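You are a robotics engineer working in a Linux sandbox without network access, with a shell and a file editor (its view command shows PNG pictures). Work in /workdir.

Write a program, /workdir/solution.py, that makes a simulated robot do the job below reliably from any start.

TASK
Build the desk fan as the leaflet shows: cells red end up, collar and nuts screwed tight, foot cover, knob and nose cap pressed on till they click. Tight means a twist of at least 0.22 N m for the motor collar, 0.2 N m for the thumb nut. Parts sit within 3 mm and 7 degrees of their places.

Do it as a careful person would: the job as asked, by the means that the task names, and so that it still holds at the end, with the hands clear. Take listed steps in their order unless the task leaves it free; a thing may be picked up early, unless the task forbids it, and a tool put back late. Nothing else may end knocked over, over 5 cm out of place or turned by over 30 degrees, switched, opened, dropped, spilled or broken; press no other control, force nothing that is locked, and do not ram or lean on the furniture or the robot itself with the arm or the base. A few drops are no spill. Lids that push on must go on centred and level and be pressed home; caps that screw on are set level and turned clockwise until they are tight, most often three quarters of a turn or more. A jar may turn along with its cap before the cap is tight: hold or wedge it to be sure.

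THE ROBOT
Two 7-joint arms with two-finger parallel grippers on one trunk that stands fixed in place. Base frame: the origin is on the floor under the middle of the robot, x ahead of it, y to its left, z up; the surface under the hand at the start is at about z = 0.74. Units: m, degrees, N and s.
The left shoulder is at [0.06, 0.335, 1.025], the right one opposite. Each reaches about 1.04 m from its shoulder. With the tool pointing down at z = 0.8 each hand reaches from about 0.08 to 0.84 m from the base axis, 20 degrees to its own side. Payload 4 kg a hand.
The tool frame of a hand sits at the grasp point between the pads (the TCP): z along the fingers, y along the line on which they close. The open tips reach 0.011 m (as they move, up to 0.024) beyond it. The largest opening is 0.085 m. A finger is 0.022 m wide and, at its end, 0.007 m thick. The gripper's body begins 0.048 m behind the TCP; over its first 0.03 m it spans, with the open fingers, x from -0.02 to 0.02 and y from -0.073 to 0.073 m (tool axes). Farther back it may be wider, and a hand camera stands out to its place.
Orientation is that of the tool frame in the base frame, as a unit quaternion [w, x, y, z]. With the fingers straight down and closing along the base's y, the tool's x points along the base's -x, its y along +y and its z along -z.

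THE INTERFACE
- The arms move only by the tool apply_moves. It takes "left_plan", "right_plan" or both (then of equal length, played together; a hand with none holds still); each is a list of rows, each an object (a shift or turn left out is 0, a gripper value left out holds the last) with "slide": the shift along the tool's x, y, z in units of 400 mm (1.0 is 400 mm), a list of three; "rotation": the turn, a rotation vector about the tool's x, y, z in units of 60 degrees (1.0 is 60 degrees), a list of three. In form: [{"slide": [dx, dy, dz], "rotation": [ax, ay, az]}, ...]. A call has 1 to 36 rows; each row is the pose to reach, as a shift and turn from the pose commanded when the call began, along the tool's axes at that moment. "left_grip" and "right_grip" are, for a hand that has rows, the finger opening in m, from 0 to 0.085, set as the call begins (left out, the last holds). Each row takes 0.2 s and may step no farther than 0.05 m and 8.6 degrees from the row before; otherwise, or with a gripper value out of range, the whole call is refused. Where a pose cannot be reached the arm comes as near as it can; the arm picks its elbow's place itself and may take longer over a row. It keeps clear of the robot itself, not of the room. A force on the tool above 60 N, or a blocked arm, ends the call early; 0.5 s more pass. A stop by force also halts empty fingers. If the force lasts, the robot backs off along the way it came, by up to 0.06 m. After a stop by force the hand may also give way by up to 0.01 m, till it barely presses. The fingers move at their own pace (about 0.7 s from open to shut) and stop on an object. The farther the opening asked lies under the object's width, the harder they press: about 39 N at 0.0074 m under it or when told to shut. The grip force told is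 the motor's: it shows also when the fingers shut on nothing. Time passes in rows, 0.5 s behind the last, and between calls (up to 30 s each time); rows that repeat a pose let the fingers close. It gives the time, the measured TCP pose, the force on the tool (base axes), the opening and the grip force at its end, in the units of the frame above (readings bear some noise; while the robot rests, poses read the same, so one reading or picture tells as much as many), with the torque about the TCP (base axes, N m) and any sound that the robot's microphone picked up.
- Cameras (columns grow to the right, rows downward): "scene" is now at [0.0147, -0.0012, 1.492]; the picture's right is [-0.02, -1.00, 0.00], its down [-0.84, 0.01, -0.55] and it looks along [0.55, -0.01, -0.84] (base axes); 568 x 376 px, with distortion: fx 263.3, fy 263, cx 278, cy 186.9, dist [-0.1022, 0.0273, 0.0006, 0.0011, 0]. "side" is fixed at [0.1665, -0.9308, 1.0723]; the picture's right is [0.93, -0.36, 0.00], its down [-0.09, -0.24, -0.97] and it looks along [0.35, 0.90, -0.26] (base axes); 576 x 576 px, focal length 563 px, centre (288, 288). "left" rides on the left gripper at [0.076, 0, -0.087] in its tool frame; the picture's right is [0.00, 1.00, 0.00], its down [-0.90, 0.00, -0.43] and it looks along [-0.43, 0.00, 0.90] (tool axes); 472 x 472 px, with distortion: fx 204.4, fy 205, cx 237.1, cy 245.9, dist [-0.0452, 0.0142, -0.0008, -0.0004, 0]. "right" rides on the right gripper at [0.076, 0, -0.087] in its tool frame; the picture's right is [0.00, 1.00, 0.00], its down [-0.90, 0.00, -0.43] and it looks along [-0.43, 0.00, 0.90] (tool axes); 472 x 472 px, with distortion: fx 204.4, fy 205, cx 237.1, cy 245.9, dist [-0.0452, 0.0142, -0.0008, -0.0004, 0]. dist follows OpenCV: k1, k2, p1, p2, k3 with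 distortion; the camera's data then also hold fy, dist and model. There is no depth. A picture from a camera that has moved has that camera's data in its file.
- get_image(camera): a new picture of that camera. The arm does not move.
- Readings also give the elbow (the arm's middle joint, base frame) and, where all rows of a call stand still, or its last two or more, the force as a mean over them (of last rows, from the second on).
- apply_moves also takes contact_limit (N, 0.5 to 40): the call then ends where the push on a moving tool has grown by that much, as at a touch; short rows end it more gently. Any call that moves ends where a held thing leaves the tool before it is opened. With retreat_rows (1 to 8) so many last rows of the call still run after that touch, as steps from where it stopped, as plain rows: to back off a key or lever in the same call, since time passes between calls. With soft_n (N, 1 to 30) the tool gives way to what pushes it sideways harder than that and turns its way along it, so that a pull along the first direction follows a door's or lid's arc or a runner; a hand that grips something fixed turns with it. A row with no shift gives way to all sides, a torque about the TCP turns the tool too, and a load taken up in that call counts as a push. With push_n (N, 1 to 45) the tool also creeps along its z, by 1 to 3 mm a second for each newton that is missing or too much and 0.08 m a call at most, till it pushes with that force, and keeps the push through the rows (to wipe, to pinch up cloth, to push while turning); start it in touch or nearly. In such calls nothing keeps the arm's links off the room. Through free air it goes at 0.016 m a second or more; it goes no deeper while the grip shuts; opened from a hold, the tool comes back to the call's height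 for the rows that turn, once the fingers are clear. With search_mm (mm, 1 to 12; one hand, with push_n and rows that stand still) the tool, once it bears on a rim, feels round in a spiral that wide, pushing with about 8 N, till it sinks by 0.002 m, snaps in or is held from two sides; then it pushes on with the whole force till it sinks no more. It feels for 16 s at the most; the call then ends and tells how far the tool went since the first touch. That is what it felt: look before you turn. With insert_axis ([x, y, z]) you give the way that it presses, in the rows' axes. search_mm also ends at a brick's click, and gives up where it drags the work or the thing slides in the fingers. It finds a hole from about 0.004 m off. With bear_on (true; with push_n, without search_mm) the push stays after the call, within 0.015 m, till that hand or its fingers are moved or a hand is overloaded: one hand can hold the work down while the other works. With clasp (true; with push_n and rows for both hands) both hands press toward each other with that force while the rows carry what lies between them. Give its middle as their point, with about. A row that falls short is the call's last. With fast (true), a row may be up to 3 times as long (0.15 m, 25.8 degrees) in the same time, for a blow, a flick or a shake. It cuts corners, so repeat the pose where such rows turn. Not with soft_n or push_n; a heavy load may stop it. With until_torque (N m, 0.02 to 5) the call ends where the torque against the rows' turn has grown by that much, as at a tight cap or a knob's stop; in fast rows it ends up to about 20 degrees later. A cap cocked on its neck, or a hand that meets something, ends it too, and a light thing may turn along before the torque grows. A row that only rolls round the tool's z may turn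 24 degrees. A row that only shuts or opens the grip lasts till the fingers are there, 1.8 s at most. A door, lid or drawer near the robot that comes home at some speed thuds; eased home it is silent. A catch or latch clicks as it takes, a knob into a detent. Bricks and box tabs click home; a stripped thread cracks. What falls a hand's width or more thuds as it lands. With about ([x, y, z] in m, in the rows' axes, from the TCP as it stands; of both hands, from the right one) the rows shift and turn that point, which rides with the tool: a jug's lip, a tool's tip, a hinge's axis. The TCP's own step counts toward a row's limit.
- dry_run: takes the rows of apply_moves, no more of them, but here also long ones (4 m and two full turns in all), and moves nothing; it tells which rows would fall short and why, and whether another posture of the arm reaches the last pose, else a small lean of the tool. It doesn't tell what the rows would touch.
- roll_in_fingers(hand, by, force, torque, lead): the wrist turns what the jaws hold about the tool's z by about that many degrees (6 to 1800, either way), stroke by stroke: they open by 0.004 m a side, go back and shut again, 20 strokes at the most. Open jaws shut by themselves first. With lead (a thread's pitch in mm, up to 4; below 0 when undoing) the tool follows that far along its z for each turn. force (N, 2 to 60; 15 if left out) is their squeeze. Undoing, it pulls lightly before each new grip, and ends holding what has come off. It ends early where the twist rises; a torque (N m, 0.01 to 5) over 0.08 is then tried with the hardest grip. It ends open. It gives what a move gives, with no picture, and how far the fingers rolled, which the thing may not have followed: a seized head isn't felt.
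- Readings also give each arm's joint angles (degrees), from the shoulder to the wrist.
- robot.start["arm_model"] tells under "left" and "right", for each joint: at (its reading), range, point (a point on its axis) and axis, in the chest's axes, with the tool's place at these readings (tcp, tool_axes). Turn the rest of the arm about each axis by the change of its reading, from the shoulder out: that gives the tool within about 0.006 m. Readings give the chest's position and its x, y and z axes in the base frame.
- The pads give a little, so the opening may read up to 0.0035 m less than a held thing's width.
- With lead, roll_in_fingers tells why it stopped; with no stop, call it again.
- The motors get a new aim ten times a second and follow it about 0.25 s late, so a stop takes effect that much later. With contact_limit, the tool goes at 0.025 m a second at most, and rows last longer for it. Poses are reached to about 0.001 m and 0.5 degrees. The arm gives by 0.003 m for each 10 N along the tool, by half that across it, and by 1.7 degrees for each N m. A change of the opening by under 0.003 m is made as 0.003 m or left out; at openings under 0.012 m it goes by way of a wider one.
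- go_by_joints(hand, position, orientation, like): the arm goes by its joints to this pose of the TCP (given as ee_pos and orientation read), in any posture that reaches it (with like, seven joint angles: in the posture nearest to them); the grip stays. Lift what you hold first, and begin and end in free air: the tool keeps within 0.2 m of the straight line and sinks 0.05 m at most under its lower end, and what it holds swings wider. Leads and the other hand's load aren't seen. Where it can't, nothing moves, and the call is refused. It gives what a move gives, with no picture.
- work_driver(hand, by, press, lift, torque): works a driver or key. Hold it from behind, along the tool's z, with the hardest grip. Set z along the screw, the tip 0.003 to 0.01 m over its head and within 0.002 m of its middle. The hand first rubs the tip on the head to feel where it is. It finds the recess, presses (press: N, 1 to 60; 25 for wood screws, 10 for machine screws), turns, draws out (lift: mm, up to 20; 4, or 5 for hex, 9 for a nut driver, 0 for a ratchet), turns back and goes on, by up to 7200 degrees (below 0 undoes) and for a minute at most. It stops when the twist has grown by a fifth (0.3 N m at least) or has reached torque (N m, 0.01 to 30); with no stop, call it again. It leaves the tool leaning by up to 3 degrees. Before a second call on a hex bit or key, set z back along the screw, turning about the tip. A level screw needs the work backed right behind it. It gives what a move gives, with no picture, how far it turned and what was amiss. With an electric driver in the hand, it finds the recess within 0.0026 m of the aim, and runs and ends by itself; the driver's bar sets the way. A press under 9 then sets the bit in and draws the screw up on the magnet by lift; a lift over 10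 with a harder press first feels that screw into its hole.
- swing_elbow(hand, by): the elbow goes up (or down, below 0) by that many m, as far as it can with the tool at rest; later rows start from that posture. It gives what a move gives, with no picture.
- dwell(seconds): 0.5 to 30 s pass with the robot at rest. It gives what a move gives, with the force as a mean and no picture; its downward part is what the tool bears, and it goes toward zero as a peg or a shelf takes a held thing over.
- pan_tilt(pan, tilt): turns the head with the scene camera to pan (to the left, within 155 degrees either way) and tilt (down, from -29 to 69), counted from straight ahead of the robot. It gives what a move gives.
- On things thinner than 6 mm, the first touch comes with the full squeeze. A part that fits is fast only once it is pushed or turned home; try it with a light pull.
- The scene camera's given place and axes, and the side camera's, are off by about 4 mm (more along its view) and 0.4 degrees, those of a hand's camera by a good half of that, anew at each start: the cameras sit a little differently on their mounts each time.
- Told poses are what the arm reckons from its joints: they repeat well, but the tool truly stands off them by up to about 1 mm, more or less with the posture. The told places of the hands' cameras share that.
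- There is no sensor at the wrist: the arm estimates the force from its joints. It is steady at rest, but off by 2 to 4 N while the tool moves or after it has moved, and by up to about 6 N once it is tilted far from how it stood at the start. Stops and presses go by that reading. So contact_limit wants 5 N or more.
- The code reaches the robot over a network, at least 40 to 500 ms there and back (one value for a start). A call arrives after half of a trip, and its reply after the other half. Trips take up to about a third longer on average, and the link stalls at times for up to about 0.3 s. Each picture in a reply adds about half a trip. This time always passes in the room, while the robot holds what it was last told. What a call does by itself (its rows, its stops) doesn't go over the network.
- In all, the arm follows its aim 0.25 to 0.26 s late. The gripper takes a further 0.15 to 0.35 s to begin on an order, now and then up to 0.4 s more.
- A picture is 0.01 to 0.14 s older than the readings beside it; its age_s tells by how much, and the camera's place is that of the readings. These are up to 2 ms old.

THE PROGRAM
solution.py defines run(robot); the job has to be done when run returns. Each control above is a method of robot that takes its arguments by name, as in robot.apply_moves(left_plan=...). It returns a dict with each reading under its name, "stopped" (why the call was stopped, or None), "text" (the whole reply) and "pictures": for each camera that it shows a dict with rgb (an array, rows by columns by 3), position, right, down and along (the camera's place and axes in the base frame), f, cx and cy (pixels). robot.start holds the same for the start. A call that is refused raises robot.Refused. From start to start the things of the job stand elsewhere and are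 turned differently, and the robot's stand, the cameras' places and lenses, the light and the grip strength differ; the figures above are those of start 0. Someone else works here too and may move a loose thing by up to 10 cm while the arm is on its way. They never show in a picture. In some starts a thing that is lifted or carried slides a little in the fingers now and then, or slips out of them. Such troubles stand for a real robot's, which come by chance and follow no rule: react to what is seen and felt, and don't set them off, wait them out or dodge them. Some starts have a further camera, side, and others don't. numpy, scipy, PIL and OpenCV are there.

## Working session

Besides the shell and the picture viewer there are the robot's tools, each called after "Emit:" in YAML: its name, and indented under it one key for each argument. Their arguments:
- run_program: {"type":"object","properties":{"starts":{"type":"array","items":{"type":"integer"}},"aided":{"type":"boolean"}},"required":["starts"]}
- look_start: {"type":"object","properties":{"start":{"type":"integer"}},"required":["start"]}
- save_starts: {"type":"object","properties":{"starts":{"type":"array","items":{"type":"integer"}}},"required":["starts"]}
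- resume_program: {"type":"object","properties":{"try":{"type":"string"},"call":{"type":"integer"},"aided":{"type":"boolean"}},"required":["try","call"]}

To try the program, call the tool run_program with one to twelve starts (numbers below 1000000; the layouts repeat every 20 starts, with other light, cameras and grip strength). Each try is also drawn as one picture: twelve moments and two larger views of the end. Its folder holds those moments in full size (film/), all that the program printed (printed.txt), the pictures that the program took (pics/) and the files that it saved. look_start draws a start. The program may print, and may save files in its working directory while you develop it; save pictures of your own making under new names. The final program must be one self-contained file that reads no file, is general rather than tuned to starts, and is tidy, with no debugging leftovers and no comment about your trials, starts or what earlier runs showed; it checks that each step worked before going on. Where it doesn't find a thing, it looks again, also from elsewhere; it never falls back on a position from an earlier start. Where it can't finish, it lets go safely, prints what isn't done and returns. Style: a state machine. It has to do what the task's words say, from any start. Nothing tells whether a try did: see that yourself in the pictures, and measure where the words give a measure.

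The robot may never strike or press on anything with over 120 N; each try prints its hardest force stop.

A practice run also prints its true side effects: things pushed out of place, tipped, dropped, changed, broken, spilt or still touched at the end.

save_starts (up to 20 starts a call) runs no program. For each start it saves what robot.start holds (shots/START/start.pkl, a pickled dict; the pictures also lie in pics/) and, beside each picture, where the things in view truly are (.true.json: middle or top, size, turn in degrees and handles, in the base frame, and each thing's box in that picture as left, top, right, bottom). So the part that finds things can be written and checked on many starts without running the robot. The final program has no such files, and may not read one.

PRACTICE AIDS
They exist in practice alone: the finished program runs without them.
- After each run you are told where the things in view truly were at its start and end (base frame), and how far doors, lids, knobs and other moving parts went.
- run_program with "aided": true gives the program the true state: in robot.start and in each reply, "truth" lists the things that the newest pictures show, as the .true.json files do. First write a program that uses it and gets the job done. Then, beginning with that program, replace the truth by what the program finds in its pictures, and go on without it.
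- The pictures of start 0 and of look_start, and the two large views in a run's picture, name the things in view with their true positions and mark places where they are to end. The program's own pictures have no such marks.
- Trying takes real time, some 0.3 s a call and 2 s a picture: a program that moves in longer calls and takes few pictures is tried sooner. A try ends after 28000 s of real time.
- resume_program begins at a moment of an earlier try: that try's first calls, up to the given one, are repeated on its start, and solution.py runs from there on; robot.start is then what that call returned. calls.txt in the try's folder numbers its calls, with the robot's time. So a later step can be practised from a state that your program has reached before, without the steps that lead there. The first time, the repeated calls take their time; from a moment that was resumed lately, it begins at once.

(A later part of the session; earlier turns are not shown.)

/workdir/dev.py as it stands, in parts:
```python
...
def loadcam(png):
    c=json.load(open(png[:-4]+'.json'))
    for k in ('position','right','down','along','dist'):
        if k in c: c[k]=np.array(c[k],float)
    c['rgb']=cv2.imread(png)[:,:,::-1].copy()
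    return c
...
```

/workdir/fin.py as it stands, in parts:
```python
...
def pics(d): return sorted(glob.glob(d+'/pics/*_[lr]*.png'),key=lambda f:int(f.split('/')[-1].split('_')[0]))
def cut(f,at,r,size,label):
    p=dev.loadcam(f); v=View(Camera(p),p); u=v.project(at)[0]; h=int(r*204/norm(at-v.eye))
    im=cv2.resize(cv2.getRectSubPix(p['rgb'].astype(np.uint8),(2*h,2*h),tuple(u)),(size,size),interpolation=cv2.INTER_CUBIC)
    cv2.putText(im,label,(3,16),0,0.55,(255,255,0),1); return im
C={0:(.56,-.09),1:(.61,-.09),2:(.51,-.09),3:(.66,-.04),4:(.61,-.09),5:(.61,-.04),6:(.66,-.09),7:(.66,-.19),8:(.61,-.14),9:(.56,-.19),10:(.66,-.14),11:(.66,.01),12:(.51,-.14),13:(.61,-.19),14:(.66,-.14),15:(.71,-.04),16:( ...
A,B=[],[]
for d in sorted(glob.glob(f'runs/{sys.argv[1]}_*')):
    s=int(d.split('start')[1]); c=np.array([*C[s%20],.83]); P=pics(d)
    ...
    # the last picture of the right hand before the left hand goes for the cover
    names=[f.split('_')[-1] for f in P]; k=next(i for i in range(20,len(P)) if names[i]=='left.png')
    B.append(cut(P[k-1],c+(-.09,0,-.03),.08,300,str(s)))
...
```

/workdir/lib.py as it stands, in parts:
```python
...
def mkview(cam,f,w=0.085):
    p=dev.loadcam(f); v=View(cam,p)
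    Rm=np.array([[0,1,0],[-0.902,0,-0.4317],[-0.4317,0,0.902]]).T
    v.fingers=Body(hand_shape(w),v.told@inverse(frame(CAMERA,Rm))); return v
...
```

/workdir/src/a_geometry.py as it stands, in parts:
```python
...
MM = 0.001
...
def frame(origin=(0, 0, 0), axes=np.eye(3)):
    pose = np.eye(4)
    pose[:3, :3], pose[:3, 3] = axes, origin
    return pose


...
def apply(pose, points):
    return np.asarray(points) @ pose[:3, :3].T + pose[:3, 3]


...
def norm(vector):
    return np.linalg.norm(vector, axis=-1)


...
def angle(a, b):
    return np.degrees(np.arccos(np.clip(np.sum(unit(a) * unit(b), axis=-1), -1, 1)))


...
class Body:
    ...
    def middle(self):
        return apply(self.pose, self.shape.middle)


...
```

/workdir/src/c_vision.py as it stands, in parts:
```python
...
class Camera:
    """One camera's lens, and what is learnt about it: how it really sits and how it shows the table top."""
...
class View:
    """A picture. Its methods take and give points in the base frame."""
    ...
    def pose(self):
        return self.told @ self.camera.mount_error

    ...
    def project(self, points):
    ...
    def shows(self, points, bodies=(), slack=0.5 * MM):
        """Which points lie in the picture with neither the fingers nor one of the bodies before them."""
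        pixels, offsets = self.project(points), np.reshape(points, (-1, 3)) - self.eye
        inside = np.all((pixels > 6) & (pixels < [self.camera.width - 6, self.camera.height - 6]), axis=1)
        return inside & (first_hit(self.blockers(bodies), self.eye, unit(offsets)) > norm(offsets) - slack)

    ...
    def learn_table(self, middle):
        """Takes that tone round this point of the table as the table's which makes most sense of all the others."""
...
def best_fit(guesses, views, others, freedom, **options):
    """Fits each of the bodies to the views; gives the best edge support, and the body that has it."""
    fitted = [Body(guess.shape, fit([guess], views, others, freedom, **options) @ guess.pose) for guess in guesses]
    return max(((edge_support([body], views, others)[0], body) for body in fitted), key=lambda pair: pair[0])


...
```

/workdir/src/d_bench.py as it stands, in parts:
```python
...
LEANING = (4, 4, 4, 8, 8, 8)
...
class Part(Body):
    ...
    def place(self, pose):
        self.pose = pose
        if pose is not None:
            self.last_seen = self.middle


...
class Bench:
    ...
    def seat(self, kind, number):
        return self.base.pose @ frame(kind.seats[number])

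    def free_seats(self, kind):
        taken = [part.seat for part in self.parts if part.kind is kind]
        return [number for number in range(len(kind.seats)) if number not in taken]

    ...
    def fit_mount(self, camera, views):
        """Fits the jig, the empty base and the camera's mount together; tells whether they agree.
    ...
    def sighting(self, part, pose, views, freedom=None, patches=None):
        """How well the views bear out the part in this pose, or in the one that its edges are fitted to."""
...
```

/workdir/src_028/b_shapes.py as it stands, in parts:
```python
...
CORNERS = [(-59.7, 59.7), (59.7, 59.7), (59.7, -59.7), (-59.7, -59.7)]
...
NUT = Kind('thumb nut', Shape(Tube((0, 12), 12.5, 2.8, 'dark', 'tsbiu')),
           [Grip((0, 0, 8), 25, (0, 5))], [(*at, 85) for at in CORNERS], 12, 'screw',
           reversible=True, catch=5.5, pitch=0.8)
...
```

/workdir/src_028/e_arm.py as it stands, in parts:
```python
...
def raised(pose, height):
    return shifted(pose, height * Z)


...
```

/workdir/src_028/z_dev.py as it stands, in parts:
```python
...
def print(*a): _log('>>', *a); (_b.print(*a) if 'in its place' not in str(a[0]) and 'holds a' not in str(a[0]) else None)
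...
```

View /workdir/v/a.png

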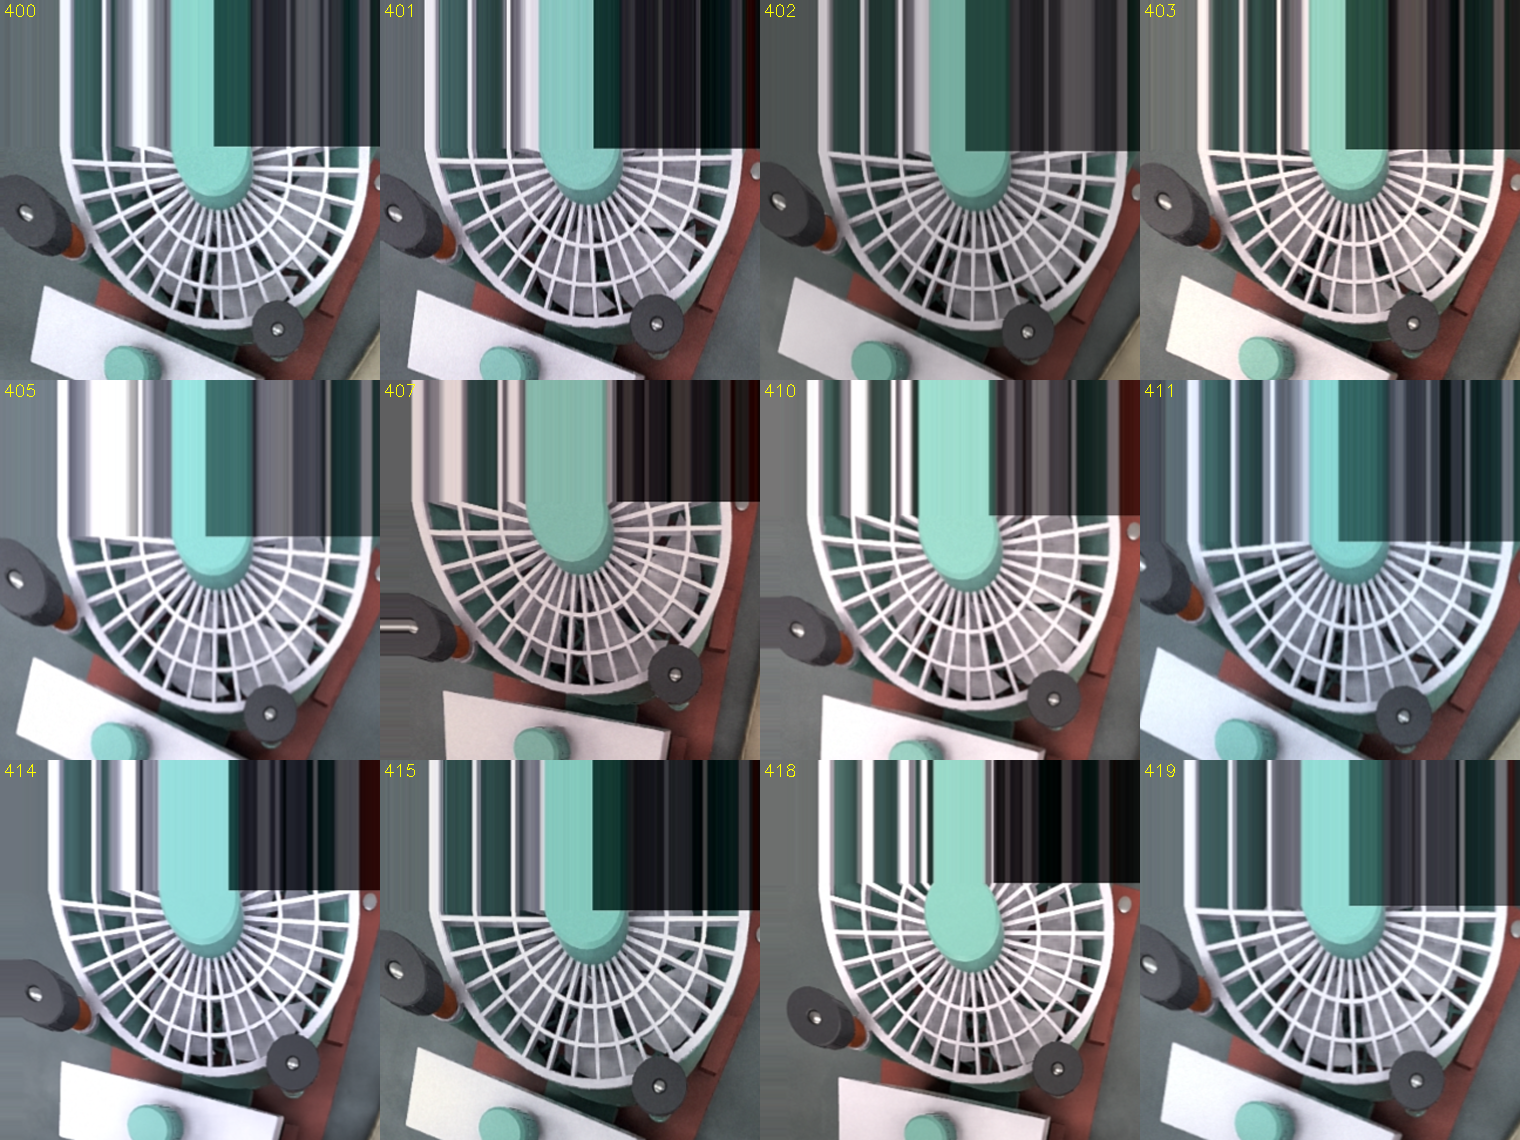

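View /workdir/v/b.png

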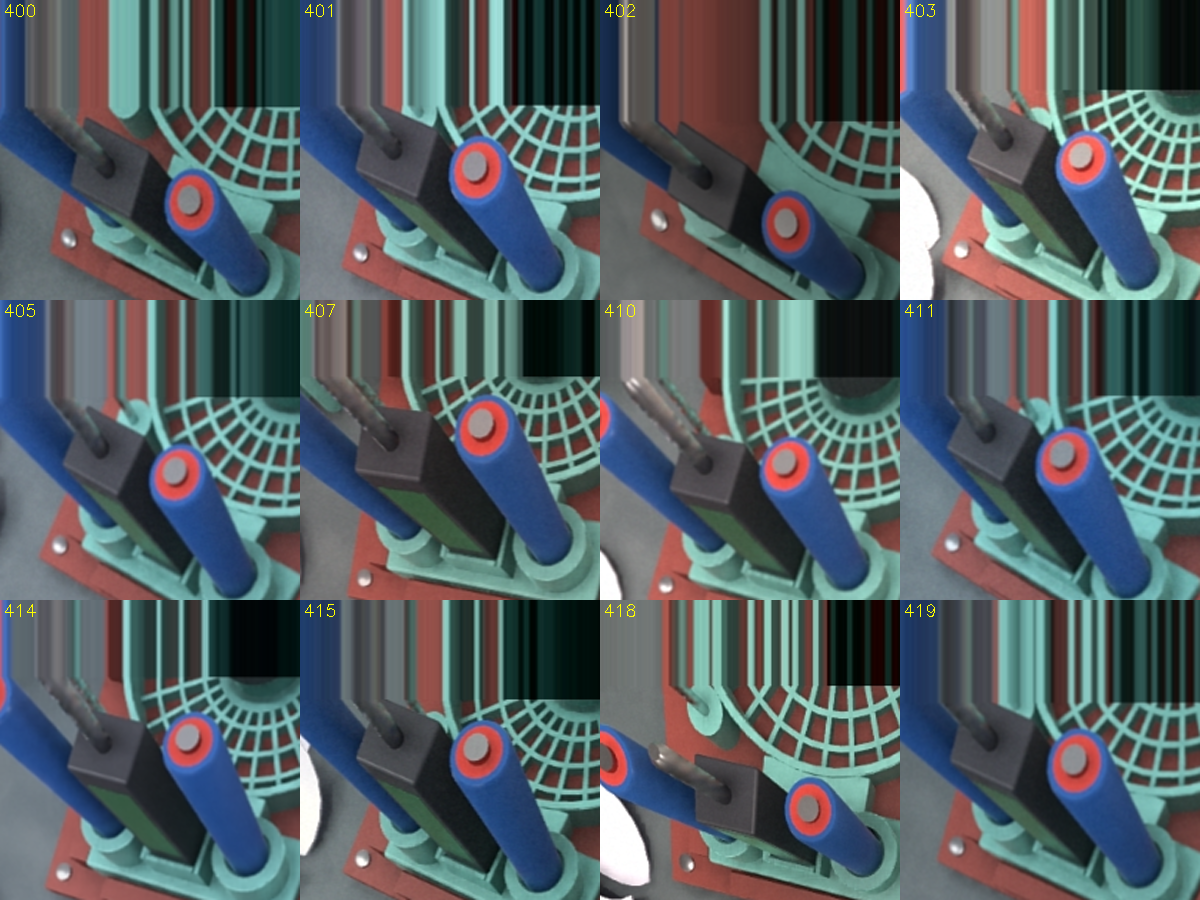

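```bash
cd /workdir; cat > fin2.py <<'E'
exec(open('fin.py').read().split('A,B=')[0])
rows=[]
for d in sorted(glob.glob(f'runs/{sys.argv[1]}_*')):
    s=int(d.split('start')[1]); c=np.array([*C[s%20],.74]); P=pics(d); names=[f.split('_')[-1] for f in P]
    k=next(i for i in range(20,len(P)) if names[i]=='left.png'); p=dev.loadcam(P[-1]); cam=Camera(p); row=[]; out=[]
    def latest(at,files,n=1,far=.2):
        got=[]
        for f in files[::-1]:
            if 'right' not in f: continue
            v=View(cam,dev.loadcam(f)); u=v.project(at)[0]
            if 50<u[0]<420 and 50<u[1]<300 and norm(at-v.eye)<far and angle(v.eye-at,Z)<50: got.append((f,v))
            if len(got)==n: break
        return got
    for at in [c+(x*MM,y*MM,.097) for x,y in CORNERS]:
        g=latest(at,P[-40:],2); row.append(cut(g[0][0],at-.004*Z,.026,128,str(s) if not row else ''))
        views=[v for f,v in g]; body=Body(NUT.shape,frame(at-.012*Z))
        best=best_fit([Body(NUT.shape,raised(body.pose,h*MM)) for h in (0,3,6)],views,[],(3,3,3,.1,.1,.1))[1]; out.append((best.pose[2,3]-body.pose[2,3])/MM)
    for y in (36,-36):
        at=c+(-.105,y*MM,.083); row.append(cut(latest(at,P[k-12:k])[0][0],at-.004*Z,.026,128,''))
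    rows.append(np.hstack(row)); print(s,'nut heights over their seats, mm',np.round(out,1))
cv2.imwrite('v/a.png',np.hstack([np.vstack(rows[:6]),np.zeros((768,12,3),np.uint8),np.vstack(rows[6:])])[...,::-1])
E
python fin2.py 028
```

```text
400 nut heights over their seats, mm [-1.9  0.4 -0.3 -0.8]
401 nut heights over their seats, mm [1.5 1.5 1.7 1.8]
402 nut heights over their seats, mm [-0.8  0.2  0.4 -0.3]
403 nut heights over their seats, mm [-0.3  1.4  2.5  0.9]
405 nut heights over their seats, mm [-2.1  0.   0.1  0.5]
407 nut heights over their seats, mm [4.5 5.1 5.2 6. ]
410 nut heights over their seats, mm [2.1 1.8 2.  1.3]
411 nut heights over their seats, mm [1.2 4.1 3.3 3. ]
414 nut heights over their seats, mm [-1.1  2.   1.3  1.6]
415 nut heights over their seats, mm [0.  2.4 2.6 1.8]
418 nut heights over their seats, mm [-0.6 -1.4  8.5  1.4]
419 nut heights over their seats, mm [2.7 4.8 3.6 3.5]
```

View /workdir/v/a.png

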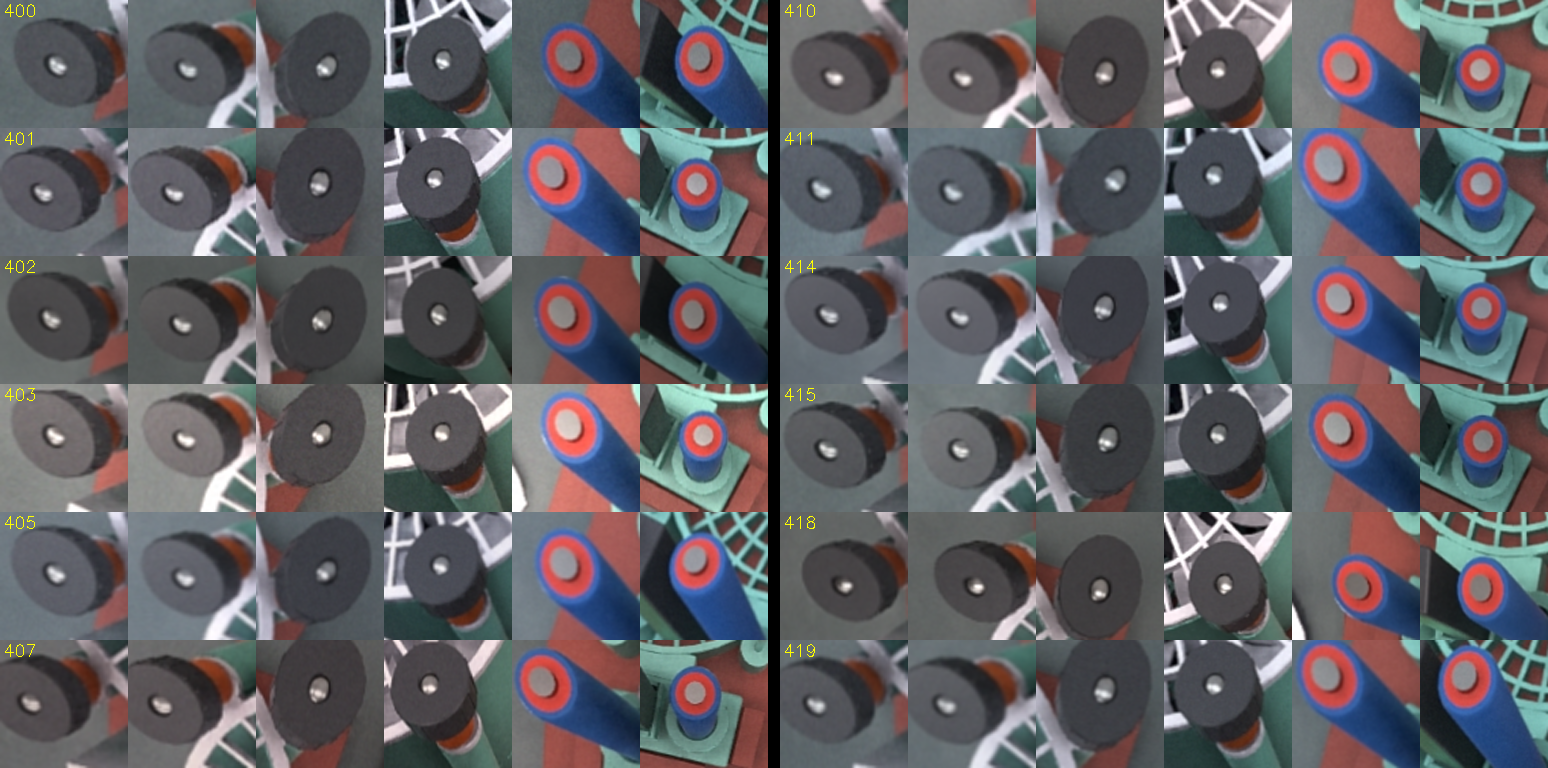

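```bash
cd /workdir; cat > fin3.py <<'E'
exec(open('fin.py').read().split('A,B=')[0])
from multiprocessing import Pool
def one(d):
    s=int(d.split('start')[1]); c=np.array([*C[s%20],.74]); P=[f for f in pics(d) if 'right' in f and not f.split('/')[-1].startswith('000')]
    cam=Camera(dev.loadcam(P[-1])); b=Bench(); b.jig.pose=frame(c); b.base.pose=frame(c)
    V=[mkview(cam,f) for f in P[:4]]; V[0].learn_table(c); ok=b.fit_mount(cam,V)
    for p in b.parts: p.seat=b.free_seats(p.kind)[0]; p.place(b.seat(p.kind,p.seat))
    W=[mkview(cam,f) for f in P[-40:]]; out=[]
    for p in b.parts[-4:]:
        # the two views aimed at this nut after it was let go
        aim=[v for v in W if 0.11<norm(p.middle-v.eye)<0.19 and abs(v.project(p.middle)[0][0]-237)<45 and v.shows(p.middle[None]+.007*Z)[0]]
        first=[i for i,v in enumerate(W) if v in aim and i+1<len(W) and W[i+1] in aim][-1]
        x=max((b.sighting(p,raised(p.pose,h*MM),W[first:first+2],LEANING) for h in(0,3,6,9)),key=lambda x:x.merit)
        out.append(f'{(apply(x.pose,p.shape.middle)-p.middle)[2]/MM:5.1f} (m{x.merit:.2f})')
    return s,ok,(cam.mount_error[:3,3]/MM).round(1),*out
with Pool(2) as P_:
    for r in P_.imap(one,sorted(glob.glob(f'runs/{sys.argv[1]}_*'))): print(*r)
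E
python fin3.py 028
```

```text
400 True [ 1.  -1.  -0.8]   2.4 (m0.18)   1.9 (m0.20)   1.4 (m0.18)   1.5 (m0.19)
401 True [2.  0.9 2.3]   2.2 (m0.21)   0.1 (m0.21)  -0.8 (m0.21)  -1.3 (m0.19)
402 True [ 1.6 -0.3 -1.2]   0.7 (m0.38)   1.8 (m0.22)   2.3 (m0.20)   2.6 (m0.17)
403 True [ 0.1  3.7 -0.6]  -0.3 (m0.37)  -0.9 (m0.42)  -0.5 (m0.41)  -1.2 (m0.33)
405 True [ 0.2  0.4 -0. ]   5.5 (m0.20)   2.2 (m0.19)   2.3 (m0.16)  -0.0 (m0.18)
407 True [3.4 0.1 4.5]   1.4 (m0.21)   0.6 (m0.22)   0.2 (m0.23)   1.0 (m0.19)
410 True [ 1.5 -2.8  0.9]  -1.4 (m0.37)  -0.1 (m0.23)   0.0 (m0.24)   3.8 (m0.17)
411 True [ 0.7 -0.3  5.7]   1.6 (m0.18)   1.6 (m0.23)   0.5 (m0.23)  -0.2 (m0.16)
414 True [0.1 1.3 1.8]   0.4 (m0.39)   0.8 (m0.24)  -0.1 (m0.24)   1.6 (m0.20)
415 True [0.3 0.  3.3]   0.8 (m0.20)   0.7 (m0.24)  -1.0 (m0.21)  -1.6 (m0.21)
418 True [ 0.7 -1.7 -3.9]   0.5 (m0.44)   0.9 (m0.23)  -0.8 (m0.23)  -0.2 (m0.42)
419 True [ 1.3 -0.2  5.3]   0.9 (m0.19)   0.9 (m0.22)  -0.9 (m0.20)  -1.2 (m0.18)
```

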